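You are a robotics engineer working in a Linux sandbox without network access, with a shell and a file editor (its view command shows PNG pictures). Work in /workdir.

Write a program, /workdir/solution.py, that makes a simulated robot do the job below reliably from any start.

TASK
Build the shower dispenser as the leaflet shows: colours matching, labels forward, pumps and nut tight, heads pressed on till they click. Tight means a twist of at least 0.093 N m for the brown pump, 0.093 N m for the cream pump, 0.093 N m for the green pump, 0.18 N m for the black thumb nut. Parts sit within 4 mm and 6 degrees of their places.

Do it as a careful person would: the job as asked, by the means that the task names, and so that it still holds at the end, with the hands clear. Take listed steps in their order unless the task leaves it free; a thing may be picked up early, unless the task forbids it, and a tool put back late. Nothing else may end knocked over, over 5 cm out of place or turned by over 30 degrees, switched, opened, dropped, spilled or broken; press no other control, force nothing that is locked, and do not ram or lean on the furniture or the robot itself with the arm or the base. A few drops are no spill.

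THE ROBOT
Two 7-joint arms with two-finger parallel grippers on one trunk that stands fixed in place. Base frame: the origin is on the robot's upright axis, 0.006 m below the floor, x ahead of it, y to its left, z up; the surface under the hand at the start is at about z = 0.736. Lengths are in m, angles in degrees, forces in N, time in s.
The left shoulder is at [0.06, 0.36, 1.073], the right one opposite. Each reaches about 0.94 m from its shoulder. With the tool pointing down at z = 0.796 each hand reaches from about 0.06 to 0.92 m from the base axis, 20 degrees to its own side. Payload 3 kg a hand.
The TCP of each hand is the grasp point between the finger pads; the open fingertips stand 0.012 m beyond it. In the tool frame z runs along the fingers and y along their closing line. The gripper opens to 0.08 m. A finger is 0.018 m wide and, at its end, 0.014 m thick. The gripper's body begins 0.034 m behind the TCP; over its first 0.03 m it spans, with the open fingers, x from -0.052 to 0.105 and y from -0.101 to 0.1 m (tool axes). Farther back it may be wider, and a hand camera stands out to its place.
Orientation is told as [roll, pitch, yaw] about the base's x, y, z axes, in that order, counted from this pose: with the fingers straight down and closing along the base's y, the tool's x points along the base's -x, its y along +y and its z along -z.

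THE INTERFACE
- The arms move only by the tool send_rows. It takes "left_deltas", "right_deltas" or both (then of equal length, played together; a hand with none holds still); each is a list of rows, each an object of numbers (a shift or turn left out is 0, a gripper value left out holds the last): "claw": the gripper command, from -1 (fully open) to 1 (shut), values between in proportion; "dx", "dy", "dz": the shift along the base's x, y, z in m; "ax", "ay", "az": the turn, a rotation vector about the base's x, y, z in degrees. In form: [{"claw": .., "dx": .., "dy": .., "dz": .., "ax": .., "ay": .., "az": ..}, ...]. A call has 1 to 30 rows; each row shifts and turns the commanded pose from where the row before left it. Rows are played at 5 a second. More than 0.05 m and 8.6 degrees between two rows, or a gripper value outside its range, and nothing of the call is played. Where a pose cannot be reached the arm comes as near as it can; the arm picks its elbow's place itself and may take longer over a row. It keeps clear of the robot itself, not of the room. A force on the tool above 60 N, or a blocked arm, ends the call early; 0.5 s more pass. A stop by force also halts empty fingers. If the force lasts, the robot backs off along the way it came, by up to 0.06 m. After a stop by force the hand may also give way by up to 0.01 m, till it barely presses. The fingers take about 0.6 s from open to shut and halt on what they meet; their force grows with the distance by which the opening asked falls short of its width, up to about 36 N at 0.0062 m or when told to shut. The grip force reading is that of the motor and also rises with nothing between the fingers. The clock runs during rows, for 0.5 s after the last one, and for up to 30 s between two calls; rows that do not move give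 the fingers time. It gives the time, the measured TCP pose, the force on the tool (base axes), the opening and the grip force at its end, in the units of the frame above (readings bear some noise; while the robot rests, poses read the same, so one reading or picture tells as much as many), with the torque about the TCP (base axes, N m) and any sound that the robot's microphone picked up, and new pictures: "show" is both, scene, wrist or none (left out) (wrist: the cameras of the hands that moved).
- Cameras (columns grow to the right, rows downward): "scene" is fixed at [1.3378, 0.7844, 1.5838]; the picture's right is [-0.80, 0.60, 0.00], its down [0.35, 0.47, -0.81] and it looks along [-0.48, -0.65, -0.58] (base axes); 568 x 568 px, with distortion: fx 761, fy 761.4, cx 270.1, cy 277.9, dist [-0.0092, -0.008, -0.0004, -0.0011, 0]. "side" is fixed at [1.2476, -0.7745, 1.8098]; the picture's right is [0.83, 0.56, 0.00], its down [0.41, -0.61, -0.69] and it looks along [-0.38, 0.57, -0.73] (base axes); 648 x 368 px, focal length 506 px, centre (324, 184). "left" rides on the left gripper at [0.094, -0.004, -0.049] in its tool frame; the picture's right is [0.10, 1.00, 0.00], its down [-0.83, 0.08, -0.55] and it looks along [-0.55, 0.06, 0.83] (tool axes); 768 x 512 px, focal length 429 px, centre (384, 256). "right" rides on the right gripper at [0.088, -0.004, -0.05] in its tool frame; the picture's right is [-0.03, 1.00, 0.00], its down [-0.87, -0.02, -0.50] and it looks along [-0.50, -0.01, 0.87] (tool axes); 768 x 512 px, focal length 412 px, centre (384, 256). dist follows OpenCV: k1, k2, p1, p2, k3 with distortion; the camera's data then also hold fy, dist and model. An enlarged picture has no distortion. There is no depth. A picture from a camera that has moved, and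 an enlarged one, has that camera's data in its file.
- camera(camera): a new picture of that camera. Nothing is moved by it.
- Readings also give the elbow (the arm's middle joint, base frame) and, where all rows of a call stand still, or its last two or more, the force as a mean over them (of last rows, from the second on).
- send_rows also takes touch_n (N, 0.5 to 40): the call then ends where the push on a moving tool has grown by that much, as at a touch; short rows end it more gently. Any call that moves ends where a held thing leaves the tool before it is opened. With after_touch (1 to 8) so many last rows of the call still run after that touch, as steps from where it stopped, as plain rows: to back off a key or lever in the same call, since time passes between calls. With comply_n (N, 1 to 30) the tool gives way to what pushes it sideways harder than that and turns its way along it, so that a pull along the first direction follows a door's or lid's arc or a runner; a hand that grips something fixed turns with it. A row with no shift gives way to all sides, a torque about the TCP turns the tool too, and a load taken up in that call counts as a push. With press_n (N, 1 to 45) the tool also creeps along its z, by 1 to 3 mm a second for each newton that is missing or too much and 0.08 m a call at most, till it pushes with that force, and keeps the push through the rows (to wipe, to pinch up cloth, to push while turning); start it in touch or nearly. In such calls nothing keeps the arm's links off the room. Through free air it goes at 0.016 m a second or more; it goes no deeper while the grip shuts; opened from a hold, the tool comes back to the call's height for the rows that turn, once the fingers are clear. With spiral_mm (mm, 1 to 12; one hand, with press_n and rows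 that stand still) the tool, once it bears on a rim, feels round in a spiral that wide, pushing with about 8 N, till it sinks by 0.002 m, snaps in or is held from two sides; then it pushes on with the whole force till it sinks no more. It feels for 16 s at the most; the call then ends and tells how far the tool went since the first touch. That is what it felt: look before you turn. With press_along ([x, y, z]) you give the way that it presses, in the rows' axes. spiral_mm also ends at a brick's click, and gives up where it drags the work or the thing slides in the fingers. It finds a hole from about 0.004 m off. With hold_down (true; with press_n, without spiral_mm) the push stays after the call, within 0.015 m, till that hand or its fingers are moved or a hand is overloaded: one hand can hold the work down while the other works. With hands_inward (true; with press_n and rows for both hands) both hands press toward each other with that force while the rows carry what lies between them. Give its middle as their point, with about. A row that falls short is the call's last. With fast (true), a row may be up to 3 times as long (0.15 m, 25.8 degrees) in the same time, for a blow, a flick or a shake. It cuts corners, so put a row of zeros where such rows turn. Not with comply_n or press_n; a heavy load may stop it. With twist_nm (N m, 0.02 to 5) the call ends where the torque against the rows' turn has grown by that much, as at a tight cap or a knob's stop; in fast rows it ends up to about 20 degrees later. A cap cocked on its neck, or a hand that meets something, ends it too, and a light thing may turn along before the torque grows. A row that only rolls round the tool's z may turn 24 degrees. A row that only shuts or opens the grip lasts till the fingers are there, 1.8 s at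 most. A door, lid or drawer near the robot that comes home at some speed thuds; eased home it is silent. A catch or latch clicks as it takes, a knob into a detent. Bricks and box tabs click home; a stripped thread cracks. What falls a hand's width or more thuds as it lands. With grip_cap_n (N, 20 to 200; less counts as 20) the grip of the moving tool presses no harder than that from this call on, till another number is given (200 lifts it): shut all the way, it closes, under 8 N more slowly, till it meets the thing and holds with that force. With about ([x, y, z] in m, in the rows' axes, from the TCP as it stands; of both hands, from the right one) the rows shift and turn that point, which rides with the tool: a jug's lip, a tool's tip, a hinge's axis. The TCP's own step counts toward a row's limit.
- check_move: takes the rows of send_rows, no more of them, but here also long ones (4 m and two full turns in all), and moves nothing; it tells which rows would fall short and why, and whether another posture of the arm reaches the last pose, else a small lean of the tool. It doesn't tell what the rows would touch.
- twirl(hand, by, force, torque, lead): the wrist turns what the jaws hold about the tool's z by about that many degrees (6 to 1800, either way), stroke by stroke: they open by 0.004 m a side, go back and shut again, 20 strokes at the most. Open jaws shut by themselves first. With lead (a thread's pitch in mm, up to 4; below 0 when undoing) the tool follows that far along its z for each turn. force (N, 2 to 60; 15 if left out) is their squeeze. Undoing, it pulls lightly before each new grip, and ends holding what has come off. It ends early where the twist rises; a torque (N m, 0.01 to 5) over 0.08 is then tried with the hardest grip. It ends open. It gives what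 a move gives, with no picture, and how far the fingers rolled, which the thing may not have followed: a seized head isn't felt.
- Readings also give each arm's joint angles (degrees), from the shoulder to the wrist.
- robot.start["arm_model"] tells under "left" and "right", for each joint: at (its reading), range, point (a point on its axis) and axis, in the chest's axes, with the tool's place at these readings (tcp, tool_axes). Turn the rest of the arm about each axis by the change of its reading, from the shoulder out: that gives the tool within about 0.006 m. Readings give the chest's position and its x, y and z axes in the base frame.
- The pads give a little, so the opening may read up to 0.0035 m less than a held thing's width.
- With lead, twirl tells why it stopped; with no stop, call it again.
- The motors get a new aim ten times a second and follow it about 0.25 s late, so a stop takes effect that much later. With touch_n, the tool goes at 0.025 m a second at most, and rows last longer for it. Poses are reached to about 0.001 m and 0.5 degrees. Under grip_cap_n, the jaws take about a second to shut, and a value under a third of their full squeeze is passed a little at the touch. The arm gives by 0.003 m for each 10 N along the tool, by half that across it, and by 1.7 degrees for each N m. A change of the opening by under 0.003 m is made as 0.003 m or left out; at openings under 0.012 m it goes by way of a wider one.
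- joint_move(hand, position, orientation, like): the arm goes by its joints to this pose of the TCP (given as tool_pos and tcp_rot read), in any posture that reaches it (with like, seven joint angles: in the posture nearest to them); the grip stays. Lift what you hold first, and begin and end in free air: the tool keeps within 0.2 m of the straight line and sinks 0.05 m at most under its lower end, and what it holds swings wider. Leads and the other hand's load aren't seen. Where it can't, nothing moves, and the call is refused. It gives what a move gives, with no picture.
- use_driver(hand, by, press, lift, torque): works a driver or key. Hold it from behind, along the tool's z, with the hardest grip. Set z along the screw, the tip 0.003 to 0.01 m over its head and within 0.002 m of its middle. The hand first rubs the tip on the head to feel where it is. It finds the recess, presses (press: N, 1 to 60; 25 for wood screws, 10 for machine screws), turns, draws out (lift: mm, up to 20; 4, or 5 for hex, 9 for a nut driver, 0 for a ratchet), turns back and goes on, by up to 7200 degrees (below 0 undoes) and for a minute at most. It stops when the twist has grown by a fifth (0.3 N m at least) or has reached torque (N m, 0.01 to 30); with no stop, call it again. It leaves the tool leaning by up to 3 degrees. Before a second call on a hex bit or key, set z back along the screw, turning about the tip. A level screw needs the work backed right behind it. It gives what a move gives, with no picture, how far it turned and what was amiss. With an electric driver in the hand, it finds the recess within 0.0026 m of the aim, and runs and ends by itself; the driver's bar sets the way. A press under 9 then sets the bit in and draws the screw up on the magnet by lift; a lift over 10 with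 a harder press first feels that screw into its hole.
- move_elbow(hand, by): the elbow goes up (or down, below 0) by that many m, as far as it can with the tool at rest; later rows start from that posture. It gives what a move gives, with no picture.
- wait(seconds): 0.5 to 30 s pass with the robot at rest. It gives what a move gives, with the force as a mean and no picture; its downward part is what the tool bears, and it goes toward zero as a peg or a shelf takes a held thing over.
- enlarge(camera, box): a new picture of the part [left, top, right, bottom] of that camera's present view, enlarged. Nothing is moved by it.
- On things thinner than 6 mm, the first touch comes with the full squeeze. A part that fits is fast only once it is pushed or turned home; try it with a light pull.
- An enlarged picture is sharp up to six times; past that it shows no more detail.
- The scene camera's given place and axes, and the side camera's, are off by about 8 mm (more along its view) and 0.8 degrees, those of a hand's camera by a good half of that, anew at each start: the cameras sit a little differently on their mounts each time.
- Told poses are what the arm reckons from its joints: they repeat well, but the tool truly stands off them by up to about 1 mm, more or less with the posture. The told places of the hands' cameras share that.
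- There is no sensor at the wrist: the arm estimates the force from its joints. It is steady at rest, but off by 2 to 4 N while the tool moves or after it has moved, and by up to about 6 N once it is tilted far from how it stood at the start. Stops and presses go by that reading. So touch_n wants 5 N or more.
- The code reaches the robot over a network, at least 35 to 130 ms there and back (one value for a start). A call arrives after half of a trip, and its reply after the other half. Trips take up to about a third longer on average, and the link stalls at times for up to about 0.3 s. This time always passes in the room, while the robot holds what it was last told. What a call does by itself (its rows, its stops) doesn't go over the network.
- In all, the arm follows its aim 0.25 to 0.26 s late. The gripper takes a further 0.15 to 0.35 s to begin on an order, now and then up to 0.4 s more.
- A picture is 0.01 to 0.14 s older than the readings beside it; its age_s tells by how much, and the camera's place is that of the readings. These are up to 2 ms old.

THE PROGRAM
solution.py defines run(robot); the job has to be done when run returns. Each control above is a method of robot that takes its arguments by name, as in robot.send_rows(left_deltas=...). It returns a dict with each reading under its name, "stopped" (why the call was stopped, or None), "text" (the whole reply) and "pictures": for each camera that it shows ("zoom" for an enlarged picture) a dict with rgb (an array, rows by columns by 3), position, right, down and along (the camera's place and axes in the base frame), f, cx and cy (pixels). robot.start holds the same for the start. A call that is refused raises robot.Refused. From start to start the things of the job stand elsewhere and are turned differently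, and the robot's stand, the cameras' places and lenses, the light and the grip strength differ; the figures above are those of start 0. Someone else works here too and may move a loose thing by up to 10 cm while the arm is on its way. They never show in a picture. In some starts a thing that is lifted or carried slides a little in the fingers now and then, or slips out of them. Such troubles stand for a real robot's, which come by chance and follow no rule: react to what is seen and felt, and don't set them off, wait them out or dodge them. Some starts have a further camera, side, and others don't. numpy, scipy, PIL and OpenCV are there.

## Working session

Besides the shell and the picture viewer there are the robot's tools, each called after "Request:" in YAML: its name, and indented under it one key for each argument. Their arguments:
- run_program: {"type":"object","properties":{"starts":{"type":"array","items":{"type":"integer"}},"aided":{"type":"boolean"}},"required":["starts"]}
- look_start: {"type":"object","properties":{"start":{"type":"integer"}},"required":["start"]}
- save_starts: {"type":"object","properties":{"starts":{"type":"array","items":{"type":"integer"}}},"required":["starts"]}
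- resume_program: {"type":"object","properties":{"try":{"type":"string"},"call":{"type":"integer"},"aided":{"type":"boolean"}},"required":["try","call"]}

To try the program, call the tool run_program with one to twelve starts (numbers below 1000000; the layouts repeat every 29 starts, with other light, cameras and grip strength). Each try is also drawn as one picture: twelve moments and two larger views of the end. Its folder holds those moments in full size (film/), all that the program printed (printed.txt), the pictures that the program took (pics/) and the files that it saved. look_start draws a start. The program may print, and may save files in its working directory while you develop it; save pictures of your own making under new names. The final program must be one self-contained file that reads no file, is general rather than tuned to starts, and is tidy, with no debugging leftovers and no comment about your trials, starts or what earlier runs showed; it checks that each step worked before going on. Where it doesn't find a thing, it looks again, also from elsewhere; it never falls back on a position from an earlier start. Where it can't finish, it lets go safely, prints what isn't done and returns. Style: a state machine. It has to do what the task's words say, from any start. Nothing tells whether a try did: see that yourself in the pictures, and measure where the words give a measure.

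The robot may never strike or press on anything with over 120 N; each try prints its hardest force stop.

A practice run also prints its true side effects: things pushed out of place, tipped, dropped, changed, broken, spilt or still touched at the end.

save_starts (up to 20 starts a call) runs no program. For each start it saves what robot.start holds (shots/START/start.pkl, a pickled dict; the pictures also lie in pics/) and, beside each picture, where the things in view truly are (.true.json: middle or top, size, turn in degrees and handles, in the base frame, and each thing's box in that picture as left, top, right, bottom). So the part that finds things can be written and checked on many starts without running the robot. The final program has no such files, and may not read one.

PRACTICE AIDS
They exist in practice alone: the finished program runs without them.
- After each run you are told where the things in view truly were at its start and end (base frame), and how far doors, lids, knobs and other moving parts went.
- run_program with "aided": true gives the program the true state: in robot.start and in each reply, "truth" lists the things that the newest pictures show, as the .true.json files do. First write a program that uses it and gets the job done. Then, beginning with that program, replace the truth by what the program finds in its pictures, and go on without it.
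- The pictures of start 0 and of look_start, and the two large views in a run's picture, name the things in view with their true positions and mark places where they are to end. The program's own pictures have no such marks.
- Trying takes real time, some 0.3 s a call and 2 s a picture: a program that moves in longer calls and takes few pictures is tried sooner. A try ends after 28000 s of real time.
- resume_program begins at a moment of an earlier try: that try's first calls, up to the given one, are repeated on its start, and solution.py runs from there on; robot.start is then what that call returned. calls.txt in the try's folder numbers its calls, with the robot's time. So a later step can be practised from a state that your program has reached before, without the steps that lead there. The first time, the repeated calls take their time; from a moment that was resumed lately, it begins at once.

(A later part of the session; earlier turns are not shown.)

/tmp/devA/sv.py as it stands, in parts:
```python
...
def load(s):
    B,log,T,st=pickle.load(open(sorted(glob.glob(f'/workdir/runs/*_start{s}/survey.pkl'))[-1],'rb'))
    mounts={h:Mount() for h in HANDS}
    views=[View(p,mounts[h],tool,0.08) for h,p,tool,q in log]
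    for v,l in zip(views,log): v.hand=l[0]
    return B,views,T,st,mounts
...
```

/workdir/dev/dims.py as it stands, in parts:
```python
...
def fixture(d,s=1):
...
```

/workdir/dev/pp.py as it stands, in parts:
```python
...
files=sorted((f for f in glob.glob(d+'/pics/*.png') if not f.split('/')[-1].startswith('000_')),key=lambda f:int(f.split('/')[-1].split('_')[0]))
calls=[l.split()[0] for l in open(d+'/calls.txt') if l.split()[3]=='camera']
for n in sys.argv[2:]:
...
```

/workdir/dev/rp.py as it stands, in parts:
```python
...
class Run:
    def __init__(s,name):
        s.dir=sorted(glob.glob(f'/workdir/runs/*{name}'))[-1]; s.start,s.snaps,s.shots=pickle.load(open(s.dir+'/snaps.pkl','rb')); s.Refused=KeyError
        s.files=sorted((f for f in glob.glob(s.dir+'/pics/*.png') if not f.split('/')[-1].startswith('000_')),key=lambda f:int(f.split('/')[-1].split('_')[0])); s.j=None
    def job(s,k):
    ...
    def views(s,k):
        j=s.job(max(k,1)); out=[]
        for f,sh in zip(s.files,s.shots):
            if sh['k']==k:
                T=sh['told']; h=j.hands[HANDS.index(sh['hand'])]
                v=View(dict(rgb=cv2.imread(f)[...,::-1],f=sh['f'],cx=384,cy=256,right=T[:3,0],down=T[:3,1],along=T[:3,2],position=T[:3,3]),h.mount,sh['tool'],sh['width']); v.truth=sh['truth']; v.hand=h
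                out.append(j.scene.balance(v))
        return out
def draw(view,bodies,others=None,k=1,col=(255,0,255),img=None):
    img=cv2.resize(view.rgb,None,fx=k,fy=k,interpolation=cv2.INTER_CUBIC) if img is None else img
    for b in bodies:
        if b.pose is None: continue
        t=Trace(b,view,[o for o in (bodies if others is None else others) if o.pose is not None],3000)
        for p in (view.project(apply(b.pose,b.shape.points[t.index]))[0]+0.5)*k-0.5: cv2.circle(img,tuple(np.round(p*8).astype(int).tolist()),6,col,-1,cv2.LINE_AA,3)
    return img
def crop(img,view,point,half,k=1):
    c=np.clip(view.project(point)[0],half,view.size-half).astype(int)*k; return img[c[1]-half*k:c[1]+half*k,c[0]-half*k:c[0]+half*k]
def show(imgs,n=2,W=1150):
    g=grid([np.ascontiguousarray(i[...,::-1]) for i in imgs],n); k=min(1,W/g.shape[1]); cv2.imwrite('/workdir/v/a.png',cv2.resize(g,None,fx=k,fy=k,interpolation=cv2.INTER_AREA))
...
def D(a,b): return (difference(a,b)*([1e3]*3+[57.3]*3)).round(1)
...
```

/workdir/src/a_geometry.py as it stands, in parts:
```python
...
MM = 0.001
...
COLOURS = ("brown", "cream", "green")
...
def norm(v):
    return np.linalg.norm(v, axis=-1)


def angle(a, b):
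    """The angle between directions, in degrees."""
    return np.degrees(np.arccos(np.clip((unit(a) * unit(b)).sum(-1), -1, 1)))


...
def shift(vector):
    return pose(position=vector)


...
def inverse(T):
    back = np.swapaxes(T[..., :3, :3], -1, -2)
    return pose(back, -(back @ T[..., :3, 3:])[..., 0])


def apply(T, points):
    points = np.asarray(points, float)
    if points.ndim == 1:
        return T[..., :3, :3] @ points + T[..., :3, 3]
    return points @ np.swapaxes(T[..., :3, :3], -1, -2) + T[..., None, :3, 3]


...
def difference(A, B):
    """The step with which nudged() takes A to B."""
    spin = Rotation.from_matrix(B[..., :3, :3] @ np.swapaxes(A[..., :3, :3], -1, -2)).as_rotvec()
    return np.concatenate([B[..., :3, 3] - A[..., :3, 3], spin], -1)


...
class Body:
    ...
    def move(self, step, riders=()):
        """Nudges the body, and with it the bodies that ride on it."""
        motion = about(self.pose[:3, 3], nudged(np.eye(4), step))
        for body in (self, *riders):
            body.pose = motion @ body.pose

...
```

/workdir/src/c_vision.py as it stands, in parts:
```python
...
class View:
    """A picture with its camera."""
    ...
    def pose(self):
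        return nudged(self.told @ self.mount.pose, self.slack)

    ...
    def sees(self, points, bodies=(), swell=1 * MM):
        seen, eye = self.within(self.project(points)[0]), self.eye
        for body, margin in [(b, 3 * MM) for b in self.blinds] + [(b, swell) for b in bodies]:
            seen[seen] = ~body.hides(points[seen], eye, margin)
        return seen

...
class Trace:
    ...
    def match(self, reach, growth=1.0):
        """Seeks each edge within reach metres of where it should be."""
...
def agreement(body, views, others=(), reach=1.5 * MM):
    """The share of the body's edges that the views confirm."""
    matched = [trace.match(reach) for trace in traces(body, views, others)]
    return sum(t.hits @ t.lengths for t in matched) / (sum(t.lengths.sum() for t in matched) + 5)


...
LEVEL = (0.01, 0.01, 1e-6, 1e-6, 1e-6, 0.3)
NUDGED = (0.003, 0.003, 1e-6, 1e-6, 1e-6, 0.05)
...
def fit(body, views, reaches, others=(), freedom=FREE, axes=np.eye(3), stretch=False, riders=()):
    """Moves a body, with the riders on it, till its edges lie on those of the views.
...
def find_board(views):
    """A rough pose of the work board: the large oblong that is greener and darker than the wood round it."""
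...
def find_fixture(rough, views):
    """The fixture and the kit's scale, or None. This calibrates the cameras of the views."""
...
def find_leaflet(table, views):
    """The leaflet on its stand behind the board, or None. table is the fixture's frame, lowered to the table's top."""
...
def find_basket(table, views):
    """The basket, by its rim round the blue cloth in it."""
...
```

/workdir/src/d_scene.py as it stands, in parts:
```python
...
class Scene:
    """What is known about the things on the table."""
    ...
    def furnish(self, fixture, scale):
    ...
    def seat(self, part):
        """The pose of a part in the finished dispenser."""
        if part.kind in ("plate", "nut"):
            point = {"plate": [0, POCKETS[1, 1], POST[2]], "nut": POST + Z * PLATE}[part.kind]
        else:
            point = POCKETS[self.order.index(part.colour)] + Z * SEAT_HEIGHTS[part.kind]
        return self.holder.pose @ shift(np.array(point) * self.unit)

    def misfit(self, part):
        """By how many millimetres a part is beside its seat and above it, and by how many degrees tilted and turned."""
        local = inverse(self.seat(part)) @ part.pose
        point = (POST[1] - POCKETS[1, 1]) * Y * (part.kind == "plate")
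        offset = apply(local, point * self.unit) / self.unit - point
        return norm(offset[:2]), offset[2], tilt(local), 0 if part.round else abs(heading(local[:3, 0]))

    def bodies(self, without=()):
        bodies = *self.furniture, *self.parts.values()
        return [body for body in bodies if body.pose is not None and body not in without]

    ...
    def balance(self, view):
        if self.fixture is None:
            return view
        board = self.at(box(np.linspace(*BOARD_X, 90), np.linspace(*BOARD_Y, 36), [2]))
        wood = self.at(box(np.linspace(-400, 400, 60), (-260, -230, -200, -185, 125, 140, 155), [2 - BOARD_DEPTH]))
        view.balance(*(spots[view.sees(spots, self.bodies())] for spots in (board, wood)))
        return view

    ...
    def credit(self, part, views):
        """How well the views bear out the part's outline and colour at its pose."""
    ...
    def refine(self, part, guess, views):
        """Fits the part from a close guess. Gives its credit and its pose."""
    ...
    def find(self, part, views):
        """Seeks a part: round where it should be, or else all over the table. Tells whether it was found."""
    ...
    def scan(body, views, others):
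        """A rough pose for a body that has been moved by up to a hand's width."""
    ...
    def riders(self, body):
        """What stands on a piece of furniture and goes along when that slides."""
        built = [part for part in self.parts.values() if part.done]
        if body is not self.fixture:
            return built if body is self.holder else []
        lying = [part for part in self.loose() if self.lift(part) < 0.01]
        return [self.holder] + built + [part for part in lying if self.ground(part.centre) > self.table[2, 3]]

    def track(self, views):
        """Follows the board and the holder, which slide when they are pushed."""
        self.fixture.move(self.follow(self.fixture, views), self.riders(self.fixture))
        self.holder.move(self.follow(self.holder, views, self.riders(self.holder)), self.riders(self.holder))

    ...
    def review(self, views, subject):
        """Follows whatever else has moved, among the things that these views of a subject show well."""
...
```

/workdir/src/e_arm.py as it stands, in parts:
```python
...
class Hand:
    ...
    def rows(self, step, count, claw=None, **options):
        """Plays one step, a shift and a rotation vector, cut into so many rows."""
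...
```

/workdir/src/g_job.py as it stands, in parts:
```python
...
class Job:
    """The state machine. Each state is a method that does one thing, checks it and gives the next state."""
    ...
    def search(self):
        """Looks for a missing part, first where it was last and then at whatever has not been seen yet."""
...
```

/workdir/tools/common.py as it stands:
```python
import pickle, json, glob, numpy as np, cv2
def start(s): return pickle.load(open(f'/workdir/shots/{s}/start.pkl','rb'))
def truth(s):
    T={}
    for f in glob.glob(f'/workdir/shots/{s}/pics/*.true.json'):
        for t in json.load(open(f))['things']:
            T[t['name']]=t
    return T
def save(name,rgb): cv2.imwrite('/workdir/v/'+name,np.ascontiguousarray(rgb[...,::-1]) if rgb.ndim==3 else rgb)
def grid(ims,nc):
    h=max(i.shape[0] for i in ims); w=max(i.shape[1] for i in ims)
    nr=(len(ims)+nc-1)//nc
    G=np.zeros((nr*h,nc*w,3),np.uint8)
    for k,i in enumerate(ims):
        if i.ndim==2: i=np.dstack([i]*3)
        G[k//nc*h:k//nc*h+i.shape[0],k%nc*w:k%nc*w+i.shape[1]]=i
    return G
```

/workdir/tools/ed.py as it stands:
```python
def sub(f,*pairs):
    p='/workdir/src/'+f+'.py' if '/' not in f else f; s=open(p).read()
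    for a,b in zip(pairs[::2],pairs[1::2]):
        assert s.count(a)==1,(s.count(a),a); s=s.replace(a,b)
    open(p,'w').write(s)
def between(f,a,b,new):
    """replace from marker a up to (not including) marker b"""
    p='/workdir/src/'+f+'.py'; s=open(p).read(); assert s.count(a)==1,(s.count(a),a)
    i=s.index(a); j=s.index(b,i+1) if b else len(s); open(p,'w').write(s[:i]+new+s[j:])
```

View /workdir/v/a.png

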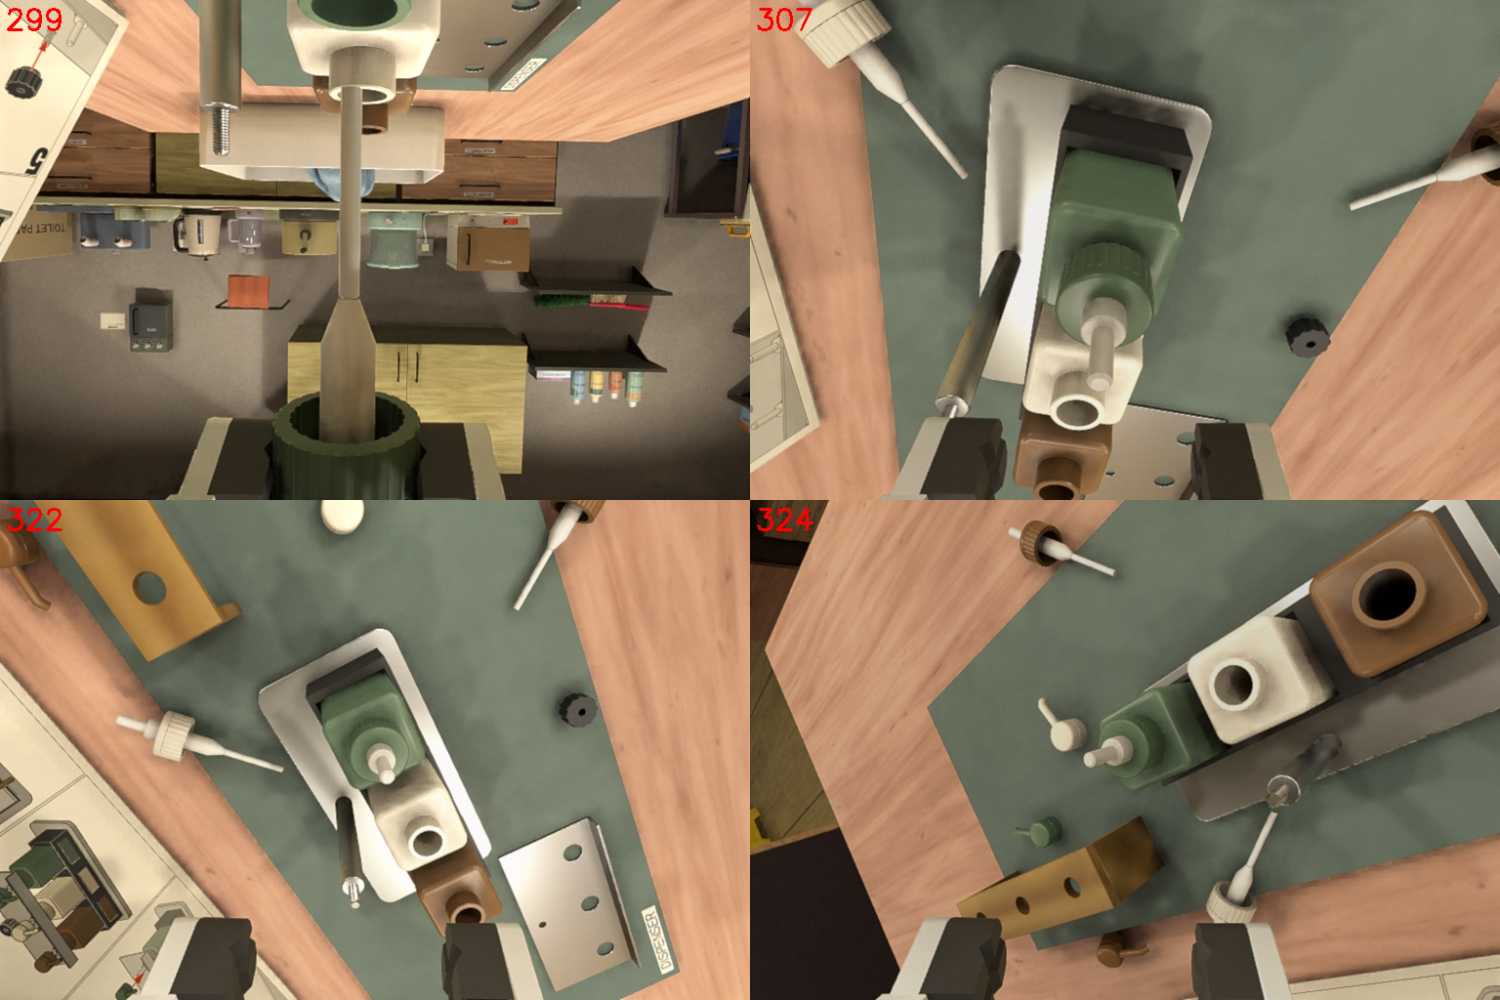

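```bash
cd /workdir; sed -n 330,460p src/d_scene.py; cat runs/046_start1031/pics/010_left.json; grep -n "def picture" -A12 src/e_arm.py; grep -n "def twirl" -A45 src/e_arm.py
```

```text
        return apply(self.seat(self.parts["bottle", part.colour]), (height + 3) * Z * self.unit)

    def sight_seat(self, part, views):
        """The seat of a part in the hand, shifted to where the views show the neck, stem or stud that takes it."""
        scene = self.supposing({part: None})
        scene.track(views)
        if part.kind == "bottle":
            return self.seat(part)
        taker = self.parts.get(({"pump": "bottle", "head": "pump"}.get(part.kind), part.colour))
        mate = Body(taker.shape, self.seat(taker)) if taker else Body(stud_shape(self.unit / MM), self.holder.pose)
        before = mate.middle
        fit(mate, views, (3, 2, 1, 0.6), scene.bodies([taker or self.holder]), SHIFTED)
        return shift((mate.middle - before) * [1, 1, 0]) @ self.seat(part)

    def review(self, views, subject):
        """Follows whatever else has moved, among the things that these views of a subject show well."""
        self.track(views)
        for part in (part for part in self.loose() if part is not subject):
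            skin, others = apply(part.pose, part.shape.skin[::20]), self.bodies([part])
            in_view = all(view.sees(skin, others).mean() > 0.7 for view in views)
            if in_view and self.credit(part, views) < 0.6 * part.clarity:
                self.find(part, views)

    # -- print and colours

    def read_order(self, views):
        """Which colour goes into which pocket, by the tags on the holder's front."""
        tags = [apply(self.holder.pose, box(x + np.linspace(-20, 20, 9), [TAG_Y], (16, 31)) * self.unit)
                for x in POCKETS[:, 0]]
        tints = {colour: [self.tint(colour, tag, views, self.bodies()).mean() for tag in tags] for colour in COLOURS}
        self.order = max(itertools.permutations(COLOURS),
                         key=lambda order: sum(tints[colour][k] for k, colour in enumerate(order)))

    @staticmethod
    def keep_face(bottle, before):
        """A bottle's label is still known to be on the same face only if the bottle is much where it was."""
        bottle.faced &= before is not None and bottle.pose is not None
        if bottle.faced:
            ways = bottle.pose @ turn(Z, SQUARE)
            changes = apart(ways, before, 0.015, 23)
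            bottle.pose, bottle.faced = ways[changes.argmin()], bool(changes.min() < 1)

    def read_label(self, bottle, views):
        """Turns a bottle's frame to where its label is. Gives the normals of the faces that are still in doubt."""
        faces, strengths = bottle.pose @ turn(Z, SQUARE), np.full(4, np.nan)
        heights = np.add.outer(LABEL_ROWS, np.add.outer((-1.5, 0, 1.5), (-0.7, 0, 0.7)))
        patch = box(np.arange(-13, 13, 0.5), [-BOTTLE_HALF], heights.ravel()) * self.unit
        for (k, face), view in itertools.product(enumerate(faces), views):
            points = apply(face, patch)
            facing = angle(view.eye - points.mean(0), -face[:3, 1]) < 68
            if facing and view.sees(points[::37], self.bodies([bottle])).all():
                light = view.hues(points)[0].reshape(-1, *heights.shape).mean((0, 3))
                below, name, above = light * (-4 if bottle.colour == "cream" else 1)
                strengths[k] = np.fmax(strengths[k], (name - np.maximum(below, above)).max())
        unseen = np.isnan(strengths)
        if (strengths > 0.1).any() or unseen.sum() <= 1:
            bottle.pose, bottle.faced = faces[np.where(unseen, 0.1, strengths).argmax()], True
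        elif not unseen[0]:
            bottle.faced = False
        return -faces[unseen & (not bottle.faced), :3, 1]
{"position": [0.5687, 0.1565, 1.1555], "right": [0.1653, 0.9813, -0.0996], "down": [0.921, -0.1174, 0.3715], "along": [0.3528, -0.1532, -0.9231], "f": 458.6, "cx": 384.0, "cy": 256.0, "age_s": 0.049}351:    def picture(self):
352-        picture = self.robot.camera(camera=self.name)["pictures"][self.name]
353-        return self.scene.balance(View(picture, self.mount, self.pose, self.width))
354-
355-    # -- room
356-
357-    def bulk(self, postures):
358-        """Balls that fill the whole arm at these postures: their centres and radii."""
359-        tool = np.vstack([WRIST[:6], balls(50, [0], (-65, 0, 65), [-80]), balls(35, [90], [0], [-72]),
360-                          balls(35, [0], (-35, 35), [-15])])
361-        centres = np.concatenate([self.chain.limbs(postures), apply(self.chain.forward(postures), tool[:, :3])], 1)
362-        return centres, np.r_[self.chain.limb_radii, tool[:, 3]]
363-
296:    def twirl(self, degrees, lead):
297-        """Runs what is between the fingers down its thread till it gets stiff. Gives the angle that it went."""
298-        reply = self.robot.twirl(hand=self.name, by=float(degrees), force=20, torque=0.06, lead=lead)
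299-        self.note(reply)
300-        return reply["fingers rolled"]
301-
302-    def wring(self, torque, opening):
303-        """Grips and twists, bearing down so that the work does not turn along. Tells whether the torque was reached."""
304-        bearing, twist = np.r_[-5 * MM * Z, 0 * Z], np.r_[0 * Z, np.radians(-30) * Z]
305-        self.jaws(0)
306-        self.rows(bearing, 2)
307-        for _ in range(2):
308-            self.rows(twist, 30, twist_nm=torque)
309-            if self.stopped:
310-                break
311-        else:
312-            self.rows(-bearing, 2)
313-        tight = "torque" in self.stopped
314-        self.jaws(opening)
315-        return tight
316-
317-    def jaws(self, width):
318-        self.rows(np.zeros(6), 2, claw=1 - 2 * width / WIDEST)
319-
320-    def take(self, part, grip, hold):
321-        """Notes that the fingers hold a part, whose pose in tool axes is hold."""
322-        self.load, self.grip, self.hold, self.clicked, self.illusion = part, grip, hold, False, None
323-
324-    def sighted(self, eye):
325-        """Takes in the load's pose as one picture gave it. One picture tells distance poorly, but errs the same way
326-        each time: the first after a grip mostly shows that error, and later ones how the load has slid."""
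327-        hold = inverse(self.pose) @ self.load.pose
328-        slip = (hold @ inverse(self.hold))[:3, 3]
329-        sight = unit(slip - apply(inverse(self.pose), eye))
330-        spread, error, doubt = ((0.6, 0.6, 1.4), 0, 3) if self.illusion is None else ((1, 1, 1), self.illusion, 1)
331-        weighted = sight / np.square(spread)
332-        error = (weighted @ slip + error / doubt ** 2) / (weighted @ sight + 1 / doubt ** 2)
333-        self.illusion = np.clip(error, -3.5 * MM, 2.5 * MM)
334-        self.hold = shift(-self.illusion * sight) @ hold
335-
336-    def let_go(self, width):
337-        self.load = None
338-        self.jaws(width)
339-
340-    def swing_to(self, posture, goal=None):
341-        goal = self.chain.forward(posture)[0] if goal is None else goal
```

Request:
save_starts:
  starts: [1031]

```text
shots/1031: start.pkl, pics/000_scene.true.json, pics/000_right.true.json, pics/000_left.true.json, pics/000_side.true.json
```

```bash
cd /workdir; sed -n 195,296p src/e_arm.py
```

```text
            offsets = self.random.normal(-0.5 * Z, size=(len(k), 3)) * self.random.uniform(0, 0.02)
            tried = self.chain.solve(shift(offsets) @ self.chain.forward(tried), tried, 2)[0]
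            trios = np.array([path[k - 1], tried, path[k + 1]])
            better = np.flatnonzero((cost(trios) < cost(path[[k - 1, k, k + 1]])) & (self.chain.strain(tried) < 1.2))
            if len(better):
                way = np.linspace(trios[::2, better], tried[better], 7)[1:].reshape(-1, 7)
                spare = self.hand.room(way, self.obstacles) - self.needed(way)
                better = better[spare.reshape(12, -1).min(0) > 2 * MM]
                path[k[better]] = tried[better]
            k = self.random.choice(k)
            if len(path) > 3 and len(self.between(*path[[k - 1, k + 1]], self.STRIDE)) == 2 \
                    and self.clear(*path[[k - 1, k + 1]]):
                path = np.delete(path, k, 0)
        return list(path)

    def stops(self):
        stops = self.over_the_top() or self.by_trial()
        return self.lowered(stops) if stops and self.hand.load else stops


class Hand:
    """One arm with its gripper and camera."""

    def __init__(self, robot, name, scene):
        start = robot.start
        self.robot, self.name, self.scene, self.other = robot, name, scene, None
        self.chain = Chain(start["arm_model"][name], pose(np.transpose(start["chest axes"]), start["chest position"]))
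        self.load = self.hold = self.grip = self.illusion = None
        self.clicked = False
        self.note(start)
        self.haven, self.mount = self.pose, Mount()
        self.lens = inverse(self.pose) @ View(start["pictures"][name]).told
        self.berth = pose(TOOL_DOWN, self.chain.points[0] * [1, 1.65, 1] + [0.33, 0, 0.12])

    # -- calls

    def note(self, reply, aim=None):
        """Takes in the readings of a call. aim is the pose that the arm is told to hold, where that is known."""
        def read(key):
            return np.array(reply[f"{self.name}_{key}"], float)

        self.pose = pose(Rotation.from_euler("xyz", read("tcp_rot"), degrees=True).as_matrix() @ TOOL_DOWN,
                         read("tool_pos"))
        self.aim = self.pose if aim is None or apart(aim, self.pose, 3 * MM, 2.5) > 1 else aim
        self.posture, self.width = np.radians(read("joint angles")), float(read("gripper_width"))
        self.stopped = reply["stopped"] or ""
        self.clicked |= re.search("heard.*(snap|click)", reply["text"]) is not None
        if self.load:
            self.load.pose = self.pose @ self.hold
            self.check_load()

    def check_load(self):
        """Raises if the load is gone. A load that has come loose may yet be caught by the closing fingers."""
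        part = self.load
        if self.width < EMPTY:
            self.load = None
            part.lose()
            raise Trouble(f"the {part.name} slipped out of the fingers")
        if "left the tool" in self.stopped:
            self.jaws(0)
            self.grip = replace(self.grip, costs=SLIDING_ONLY)
            raise Trouble(f"the {part.name} has turned in the fingers")

    def rows(self, step, count, claw=None, **options):
        """Plays one step, a shift and a rotation vector, cut into so many rows."""
        row = dict(zip(("dx", "dy", "dz", "ax", "ay", "az"), (np.r_[step[:3], np.degrees(step[3:])] / count).tolist()))
        if claw is not None:
            row["claw"] = float(np.clip(claw, -1, 1))
        reply = self.robot.send_rows(**{f"{self.name}_deltas": [row] * count}, **options)
        if reply["stopped"]:
            gone = reply[f"{self.name}_tool_pos"] - self.aim[:3, 3]
            step = step * (gone @ step[:3]) / (step[:3] @ step[:3] + 1e-12)
        unsure = {"press_n", "twist_nm"} & set(options) or "measured" in (reply["stopped"] or "")
        self.note(reply, None if unsure else nudged(self.aim, step))

    def slide(self, goal, pace=0.02, **options):
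        """Goes straight to a pose, pace metres a row. Tells whether it went all the way."""
        step, count = difference(self.aim, goal), len(line(self.aim, goal, pace, 7))
        for batch in np.array_split(range(count), (count + 29) // 30):
            self.rows(step * len(batch) / count, len(batch), **options)
            if self.stopped:
                return False
        return True

    def enter(self, goal):
        """Goes gently to a pose among the things. Tells whether it got there, or very nearly."""
        return self.slide(goal, 0.005, touch_n=7) or apart(self.pose, goal, 2.5 * MM, 3) < 1

    def withdraw(self, way):
        """Goes to free air by these offsets from where the tool is. Tells whether nothing held it back."""
        stops = shift(way) @ self.aim
        self.haven = stops[-1]
        return all(self.slide(stop, touch_n=15) for stop in stops)

    def press_down(self):
        """Pushes down, first gently and then hard, till a click is heard. Tells whether it was."""
        for force in (22, 40):
            if not self.clicked and self.slide(shift(-0.045 * Z) @ self.aim, 0.004, touch_n=force):
                break
        return self.clicked

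    def twirl(self, degrees, lead):
```

```bash
cd /workdir; cat > dev/un.py <<'EOF'
"""offline reconstruction of an unaided run (needs shots/START/start.pkl)"""
from rp import *
import json
class Un:
    Refused=KeyError
    def __init__(s,name):
        s.dir=d=sorted(glob.glob(f'/workdir/runs/*{name}'))[-1]; s.start=pickle.load(open(f'/workdir/shots/{d.split("start")[-1]}/start.pkl','rb'))
        files=sorted((f for f in glob.glob(d+'/pics/*.png') if not f.split('/')[-1].startswith('000_')),key=lambda f:int(f.split('/')[-1].split('_')[0]))
        s.calls=[int(l.split()[0]) for l in open(d+'/calls.txt') if l.split()[3]=='camera']; s.files=dict(zip(s.calls,files)); s.j=j=Job(s); S=j.scene
        board=find_board([View(p) for p in s.start['pictures'].values()]); vs=[s.view(n) for n in s.calls[:12]]
        S.furnish(*find_fixture(board,vs[:8])); vs=[S.balance(v) for v in vs]
        S.leaflet,S.basket=find_leaflet(S.table,vs),find_basket(S.table,vs)
        for p in S.parts.values(): S.find(p,vs)
    def view(s,n,width=0.05):
        f=s.files[n]; p=json.load(open(f[:-3]+'json')); p['rgb']=cv2.imread(f)[...,::-1]; h=s.j.hands['right' in f.split('/')[-1]]
        v=View(p,h.mount,View(p).told@inverse(h.lens),width); v.hand=h
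        return s.j.scene.balance(v)
EOF
cat > dev/t90.py <<'EOF'
from un import *
U=Un('046_start1031'); j=U.j; S=j.scene
for c in COLOURS: b=S.parts['bottle',c]; b.pose=S.seat(b); b.done=True
p=S.parts['pump','green']; p.handled=True; p.pose=shift(7.6*MM*Z)@S.seat(p)
v=U.view(307,0.042); h0=S.holder.pose; S.track([v]); print('holder',D(h0,S.holder.pose))
vs=[U.view(n,0.042) for n in (322,324)]
S.review(vs,p); print('holder',D(h0,S.holder.pose))
for dz in (-2,0,1,2,3,4,5,7):
    p.pose=shift(S.seat(p)[:3,3]+dz*MM*Z); c,_=S.refine(p,p.pose,vs); print(dz,'refine',round(c,2),np.round(S.misfit(p),1),end=' ')
    p.pose=shift(S.seat(p)[:3,3]+dz*MM*Z); S.find(p,vs); print('find',np.round(S.misfit(p),1),round(S.credit(p,vs),2),round(agreement(p,vs,S.bodies([p])),2))
show([crop(draw(v,S.bodies(),k=3),v,p.centre,100,3) for v in vs])
EOF
cd dev; OPENBLAS_NUM_THREADS=1 python t90.py
```

```text
holder [-0.5 -0.  -0.   0.   0.   0.2]
holder [-0.1 -0.4 -0.   0.   0.   0. ]
-2 refine 0.71 [ 0.5 -0.8  0.6  0. ] find [ 0.5 -0.8  0.6  0. ] 0.71 0.71
0 refine 0.71 [ 0.5 -0.8  0.6  0. ] find [ 0.5 -0.8  0.6  0. ] 0.71 0.71
1 refine 0.71 [ 0.5 -0.8  0.6  0. ] find [ 0.5 -0.8  0.6  0. ] 0.71 0.71
2 refine 0.7 [ 0.4 -0.8  0.5  0. ] find [ 0.4 -0.8  0.5  0. ] 0.7 0.7
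3 refine 0.7 [ 0.4 -0.8  0.5  0. ] find [ 0.4 -0.8  0.5  0. ] 0.7 0.7
4 refine 0.72 [ 0.5 -0.8  0.6  0. ] find [ 0.5 -0.8  0.6  0. ] 0.72 0.72
5 refine 0.7 [ 0.5 -0.8  0.6  0. ] find [ 0.5 -0.8  0.6  0. ] 0.7 0.7
7 refine 0.31 [2.9 7.7 3.3 0. ] find [ 0.5 -0.8  0.6  0. ] 0.72 0.72
```

View /workdir/v/a.png

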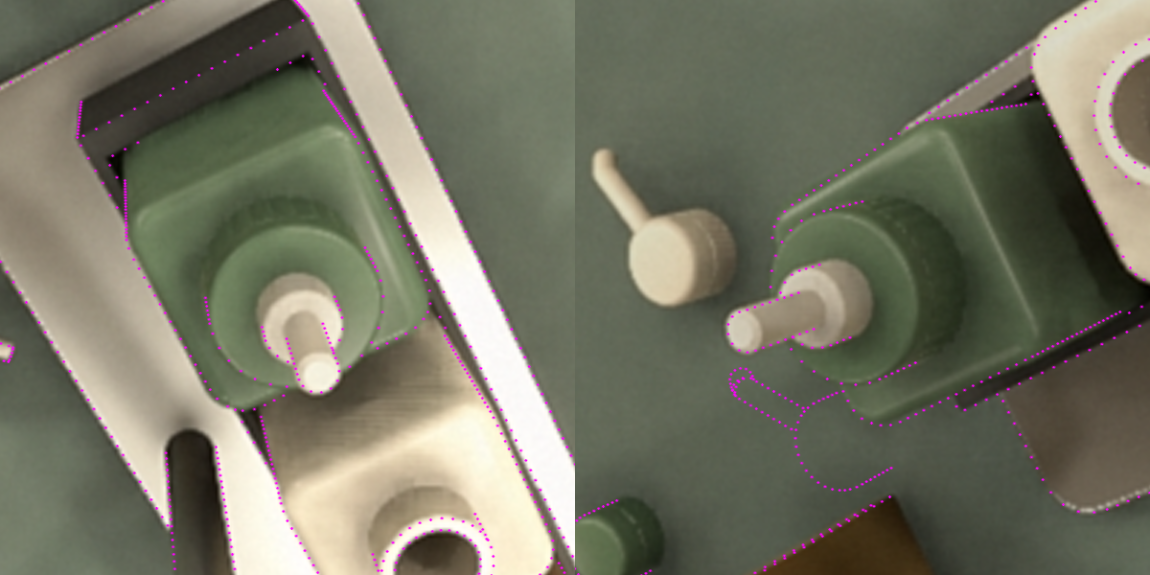

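```bash
cd /workdir; cat > dev/t91.py <<'EOF'
from un import *
U=Un('046_start1031'); j=U.j; S=j.scene
for c in COLOURS: b=S.parts['bottle',c]; b.pose=S.seat(b); b.done=True
p=S.parts['pump','green']; p.handled=True; p.pose=None
h0,f0=S.holder.pose,S.fixture.pose; out=[]
for ns in [(216,218),(263,),(296,),(322,324)]:
    vs=[U.view(n,0.028) for n in ns]; S.track(vs); print(ns,[round(float(angle(v.pose[:3,2],-Z))) for v in vs],'holder',D(h0,S.holder.pose),'board',D(f0,S.fixture.pose),agreement(S.holder,vs,S.bodies([S.holder])),agreement(S.fixture,vs,S.bodies([S.fixture])))
    out+=[draw(v,S.bodies()) for v in vs[-1:]]
show(out)
vs=[U.view(n,0.042) for n in (322,324)]
rng=np.random.default_rng(0)
for _ in range(25):
    o=rng.normal(size=3)*[3,3,3]; p.pose=shift(S.seat(p)[:3,3]+o*MM); S.find(p,vs); print(o.round(1),'find',np.round(S.misfit(p),1),round(S.credit(p,vs),2))
EOF
cd dev; OPENBLAS_NUM_THREADS=1 python t91.py
```

```text
(216, 218) [36, 36] holder [-0.4  1.5 -0.   0.  -0.   0. ] board [-0.4  1.5 -0.   0.  -0.   0. ] 0.7019071922790941 0.7460605023306452
(263,) [94] holder [ 0.5  2.9 -0.   0.   0.  -0.5] board [ 3.   7.9 -0.   0.   0.  -0.8] 0.5825336405453774 0.5286155391761184
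(296,) [94] holder [-0.3  2.2 -0.   0.   0.   0.2] board [ 1.6  7.1 -0.   0.   0.  -0.4] 0.7015032932754945 0.5134341224684658
(322, 324) [22, 36] holder [-0.8 -3.6 -0.   0.   0.   0.1] board [-0.4 -0.4 -0.   0.   0.  -0.1] 0.5740117806615493 0.8492450180737156
[ 0.4 -0.4  1.9] find [ 3.7 -0.7  0.6  0. ] 0.71
[ 0.3 -1.6  1.1] find [ 3.7 -0.7  0.6  0. ] 0.71
[ 3.9  2.8 -2.1] find [ 3.6 -0.9  1.1  0. ] 0.69
[-3.8 -1.9  0.1] find [ 3.7 -0.7  0.6  0. ] 0.71
[-7.  -0.7 -3.7] find [ 3.7 -0.7  0.6  0. ] 0.71
[-2.2 -1.6 -0.9] find [ 3.7 -0.7  0.6  0. ] 0.71
[ 1.2  3.1 -0.4] find [ 3.8 -0.8  0.6  0. ] 0.7
[ 4.1 -2.   1.1] find [ 3.7 -0.7  0.6  0. ] 0.71
[ 2.7  0.3 -2.2] find [ 3.7 -0.7  0.6  0. ] 0.71
[-2.8 -1.4  0.7] find [ 3.7 -0.7  0.6  0. ] 0.71
[-3.  -0.6 -0.5] find [ 3.7 -0.7  0.6  0. ] 0.71
[1.6 0.6 1.1] find [ 3.7 -0.7  0.6  0. ] 0.71
[-2.  -0.4  2.4] find [ 3.7 -0.7  0.6  0. ] 0.71
[ 4.5 -3.8  4.5] find [ 3.7 -0.7  0.6  0. ] 0.71
[4.  2.3 0.8] find [ 3.7 -0.7  0.6  0. ] 0.71
[-0.9  4.4  5.9] find [ 3.7 -0.7  0.6  0. ] 0.71
[5.4 3.9 1.1] find [ 3.7 -0.7  0.6  0. ] 0.71
[-3.6 -0.   2. ] find [ 3.7 -0.7  0.6  0. ] 0.71
[-3.9  1.2  1.3] find [ 3.7 -0.7  0.6  0. ] 0.71
[ 2.1 -3.6 -2. ] find [ 3.7 -0.7  0.6  0. ] 0.71
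[-1.3 -3.5  5.2] find [ 3.7 -0.7  0.6  0. ] 0.71
[-1.5  1.  -0.8] find [ 3.8 -0.8  0.7  0. ] 0.72
[4.8 4.  1.9] find [ 3.7 -0.7  0.6  0. ] 0.71
[-6.6  0.2  2.1] find [ 3.7 -0.7  0.6  0. ] 0.71
[ 3.  -1.9  5.5] find [ 3.7 -0.7  0.6  0. ] 0.71
```

View /workdir/v/a.png

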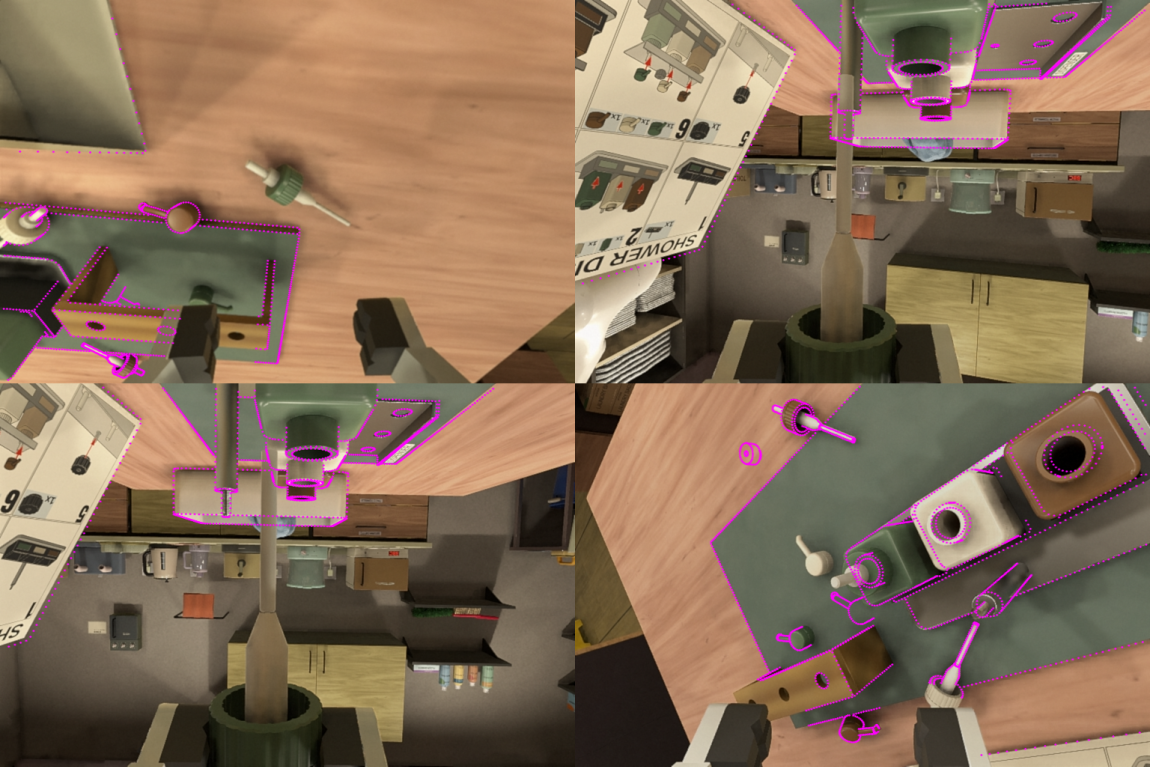

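```bash
cd /workdir; python - <<'EOF'
import glob,re,numpy as np
E={'INSPECT':[],'AIM':[]}; odd=[]
for f in sorted(glob.glob('/workdir/runs/0[34]*/log.txt')):
    if int(f.split('/')[-2][:3])<35: continue
    st=None; fast=None
    for l in open(f):
        m=re.match(r'\[(\d+)\] (\w+) (.*) t=',l)
        if m: k,st,p=m.groups(); 
        if m and st=='GRASP' and fast==p: odd.append((f.split('/')[-2],k,p))
        if l.startswith('    =') and st=='SCREW': fast=p; 
        if l.startswith('    =') and st=='SCREW' and 'True' not in l: odd.append(('notfast',f.split('/')[-2],k,p))
        m=re.search(r'holder err \[(.*?)\] (\S+)',l)
        if m and st in E: E[st].append((np.hypot(*list(map(float,m[1].split()))[:2]),f.split('/')[-2],k,p))
for st,e in E.items():
    v=np.array([x[0] for x in e]); print(st,len(v),np.percentile(v,[50,90,99,100]).round(1),(v>3).sum(),(v>4.5).sum()); print([(round(a,1),*b) for a,*b in sorted(e)[::-1][:22]])
print(odd)
EOF
cat dev/t89.py
```

```text
INSPECT 753 [0.9 1.7 3.  6. ] 7 1
[(np.float64(6.0), '043_start45', '67', 'brown pump'), (np.float64(4.1), '043_start45', '78', 'brown pump'), (np.float64(3.7), '037_start21', '150', 'steel plate'), (np.float64(3.6), '039_start32', '115', 'brown pump'), (np.float64(3.4), '043_start43', '66', 'green pump'), (np.float64(3.1), '039_start33', '200', 'brown head'), (np.float64(3.0), '039_start33', '20', 'cream head'), (np.float64(3.0), '043_start38', '81', 'cream pump'), (np.float64(2.9), '037_start20', '129', 'brown bottle'), (np.float64(2.8), '043_start45', '106', 'green pump'), (np.float64(2.7), '039_start39', '113', 'green pump'), (np.float64(2.7), '037_start26', '109', 'cream pump'), (np.float64(2.7), '043_start38', '67', 'green pump'), (np.float64(2.6), '043_start38', '134', 'black nut'), (np.float64(2.6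), '043_start38', '199', 'cream head'), (np.float64(2.5), '037_start20', '124', 'brown bottle'), (np.float64(2.5), '043_start38', '144', 'black nut'), (np.float64(2.5), '043_start38', '15', 'brown head'), (np.float64(2.5), '039_start36', '167', 'black nut'), (np.float64(2.4), '043_start53', '89', 'cream pump'), (np.float64(2.4), '039_start33', '211', 'brown head'), (np.float64(2.4), '037_start23', '165', 'green head')]
AIM 414 [0.9 2.  4.  6.6] 12 2
[(np.float64(6.6), '043_start45', '113', 'green pump'), (np.float64(4.5), '037_start22', '298', 'cream head'), (np.float64(4.3), '037_start22', '276', 'cream head'), (np.float64(4.2), '043_start38', '141', 'black nut'), (np.float64(4.0), '043_start38', '103', 'brown pump'), (np.float64(3.9), '039_start51', '123', 'cream pump'), (np.float64(3.8), '043_start38', '9', 'cream pump'), (np.float64(3.7), '037_start26', '61', 'brown pump'), (np.float64(3.5), '039_start28', '120', 'green pump'), (np.float64(3.1), '039_start37', '168', 'green head'), (np.float64(3.1), '039_start32', '45', 'green head'), (np.float64(3.0), '037_start20', '186', 'green pump'), (np.float64(2.9), '043_start29', '72', 'brown pump'), (np.float64(2.7), '043_start29', '95', 'brown pump'), (np.float64(2.7), '039_start33', '17', 'cream head'), (np.float64(2.7), '037_start27', '82', 'cream pump'), (np.float64(2.5), '037_start26', '67', 'brown pump'), (np.float64(2.5), '037_start27', '68', 'brown pump'), (np.float64(2.4), '039_start32', '97', 'cream pump'), (np.float64(2.4), '037_start26', '106', 'cream pump'), (np.float64(2.4), '043_start38', '22', 'brown head'), (np.float64(2.4), '039_start28', '173', 'cream head')]
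[('notfast', '037_start24', '100', 'brown pump')]
from rp import *
import os
names=[d.split('/')[-1] for d in sorted(glob.glob('/workdir/runs/0[34][0-9]*')) if os.path.exists(d+'/snaps.pkl')]
rows=[]
for name in names:
    try: R=Run(name)
    except Exception: continue
    for k,(st,d) in enumerate(R.snaps[:-2]):
        if st=='aim':
            j=R.job(k); S=j.scene; p=j.part
            if p.pose is None or S.misfit(p)[0]<15: continue
            vs=R.views(k)
            if not vs: continue
            v=vs[0]; a0=agreement(S.fixture,[v],S.bodies([S.fixture])); at=apply(inverse(S.fixture.pose),p.centre); c=p.centre
            S.fixture.pose=R.snaps[k+1][1]['fix']; a1=agreement(S.fixture,[v],S.bodies([S.fixture]))
            rows.append((name,k,p.kind,angle(v.pose[:3,2],-Z),norm(apply(S.fixture.pose,at)-c)/MM,a0,a1))
A=np.array([r[3:] for r in rows])
for lo in range(0,90,10):
    B=A[(A[:,0]>=lo)&(A[:,0]<lo+10)]
    if len(B): print(lo,len(B),np.percentile(B[:,1],[50,90,100]).round(1),np.percentile(B[:,2],[0,10,50]).round(2),np.percentile(B[:,3]-B[:,2],[50,90,100]).round(2))
for r in rows:
    if r[4]>3: print(*r[:3],np.round(r[3:],2))
```

```bash
cd /workdir; cp -r src/*.py src_old/; cat > dev/t92.py <<'EOF'
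# holder tracking at inspect after perturbations: old and new follow
from rp import *
import os
def follow2(self, body, views, riders=()):
    def tried(start, reaches, freedom, doubt):
        body.move(difference(before, start), riders)
        fit(body, views, reaches, others, freedom, riders=riders)
        found = agreement(body, views, others) - doubt, body.pose
        body.move(difference(body.pose, before), riders)
        return found
    others, before = self.bodies([body]), body.pose
    places = [(max(agreement(body, views, others), 0.4), before), tried(before, (4, 2.5, 1.5), NUDGED, 0)]
    if any(view.sees(apply(before, body.shape.points)).mean() > 0.3 for view in views):
        places.append(tried(before, (10, 6, 4, 2.5, 1.5), LEVEL, 0.04))
        if max(s for s,_ in places) < 0.55:
            places.append(tried(before, (25, 15, 8, 4, 2), LEVEL, 0.15))
        if max(s for s,_ in places) < 0.55 and body is self.holder:
            places.append(tried(self.scan(body, views, self.bodies([body, *riders])), (10, 6, 4, 2), LEVEL, 0.15))
    return difference(before, max(places, key=lambda item: item[0])[1])
old=Scene.follow
names=[d.split('/')[-1] for d in sorted(glob.glob('/workdir/runs/0[34][0-9]*')) if os.path.exists(d+'/snaps.pkl') and d.split('/')[-1][:3] in('039','043')]
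names=names[int(sys.argv[1])::2]; rng=np.random.default_rng(1); rows=[]
for name in names:
    R=Run(name)
    for k,(st,d) in enumerate(R.snaps[:-2]):
        if st!='inspect': continue
        j=R.job(k); S=j.scene; p=j.part
        if p.pose is None or S.misfit(p)[0]>15: continue
        vs=R.views(k); t=[v.truth.get('dispenser holder') for v in vs]
        if not vs or not t[-1]: continue
        off=np.r_[S.holder.pose[:3,:2]@(rng.uniform(-1,1,2)*[9,5])*MM,0,0,0]; r=[]
        for o in (0*off,off):
            for f in (old,follow2):
                Scene.follow=f; j=R.job(k); S.holder.move(o,S.riders(S.holder)); t0=time.process_time(); S.track(vs)
                r.append(norm((S.holder.middle-t[-1]['centre'])[:2])/MM)
        rows.append(r+[time.process_time()-t0])
        if max(r[1],r[3])>2.5: print(name,k,p.name,np.round(r,1),(off[:2]/MM).round(1),flush=True)
A=np.array(rows); print(len(A)); print(np.percentile(A,[50,90,99,100],axis=0).round(1),(A>3).sum(0))
EOF
cd dev; export OPENBLAS_NUM_THREADS=1; (timeout 560 python t92.py 0 > /tmp/o0 2>&1 & timeout 560 python t92.py 1 > /tmp/o1 2>&1; wait); cat /tmp/o0 /tmp/o1
```

```text
039_start32 218 brown head [0.6 0.6 3.5 3.5] [ 3.1 -3.1]
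88
[[0.8 0.8 0.7 0.7 0.6]
 [1.6 1.6 1.9 1.6 1.4]
 [2.  2.  7.3 2.4 1.8]
 [2.1 2.1 9.1 3.5 1.8]] [0 0 5 1 0]
039_start33 182 black nut [1.6 1.6 7.8 7.8] [ 1.3 -8.2]
039_start33 211 brown head [2.4 2.4 3.7 3.7] [-3.9  1.9]
90
[[0.8 0.8 0.9 0.8 0.6]
 [1.7 1.6 2.1 1.8 0.8]
 [2.6 2.1 8.3 4.1 1.7]
 [4.1 2.4 8.7 7.8 1.8]] [1 0 7 2 0]
```

```bash
cd /workdir/tools; cat > e7.py <<'EOF'
from ed import *
between('d_scene', """        if places[-1][0] < 0.55 and any(view.sees""", """        return difference(before, max(places""", '''        if any(view.sees(apply(before, body.shape.points)).mean() > 0.3 for view in views):
            places += [tried(before @ shift(x * MM * X), (7, 4, 2.5, 1.5), LEVEL, 0.04) for x in (-6, 0, 6)]
            if max(score for score, _ in places) < 0.55:
                places.append(tried(before, (25, 15, 8, 4, 2), LEVEL, 0.15))
            if max(score for score, _ in places) < 0.55 and body is self.holder:
                places.append(tried(self.scan(body, views, self.bodies([body, *riders])), (10, 6, 4, 2), LEVEL, 0.15))
''')
EOF
PYTHONPATH=. python e7.py; cd ../dev; sed -i 's/for f in (old,follow2)/for f in (follow2,old)/' t92.py; export OPENBLAS_NUM_THREADS=1; (timeout 570 python t92.py 0 > /tmp/o0 2>&1 & timeout 570 python t92.py 1 > /tmp/o1 2>&1; wait); cat /tmp/o0 /tmp/o1
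```

```text
88
[[0.8 0.8 0.7 0.7 0.9]
 [1.6 1.6 1.6 1.5 1.9]
 [2.  2.  2.4 2.  2.3]
 [2.1 2.1 3.5 2.2 2.3]] [0 0 1 0 0]
039_start33 211 brown head [2.4 2.4 3.7 3.7] [-3.9  1.9]
90
[[0.8 0.8 0.8 0.8 1. ]
 [1.6 1.6 1.8 1.6 1.5]
 [2.1 2.1 4.1 2.3 2.2]
 [2.4 2.4 7.8 3.7 2.3]] [0 0 2 1 0]
```

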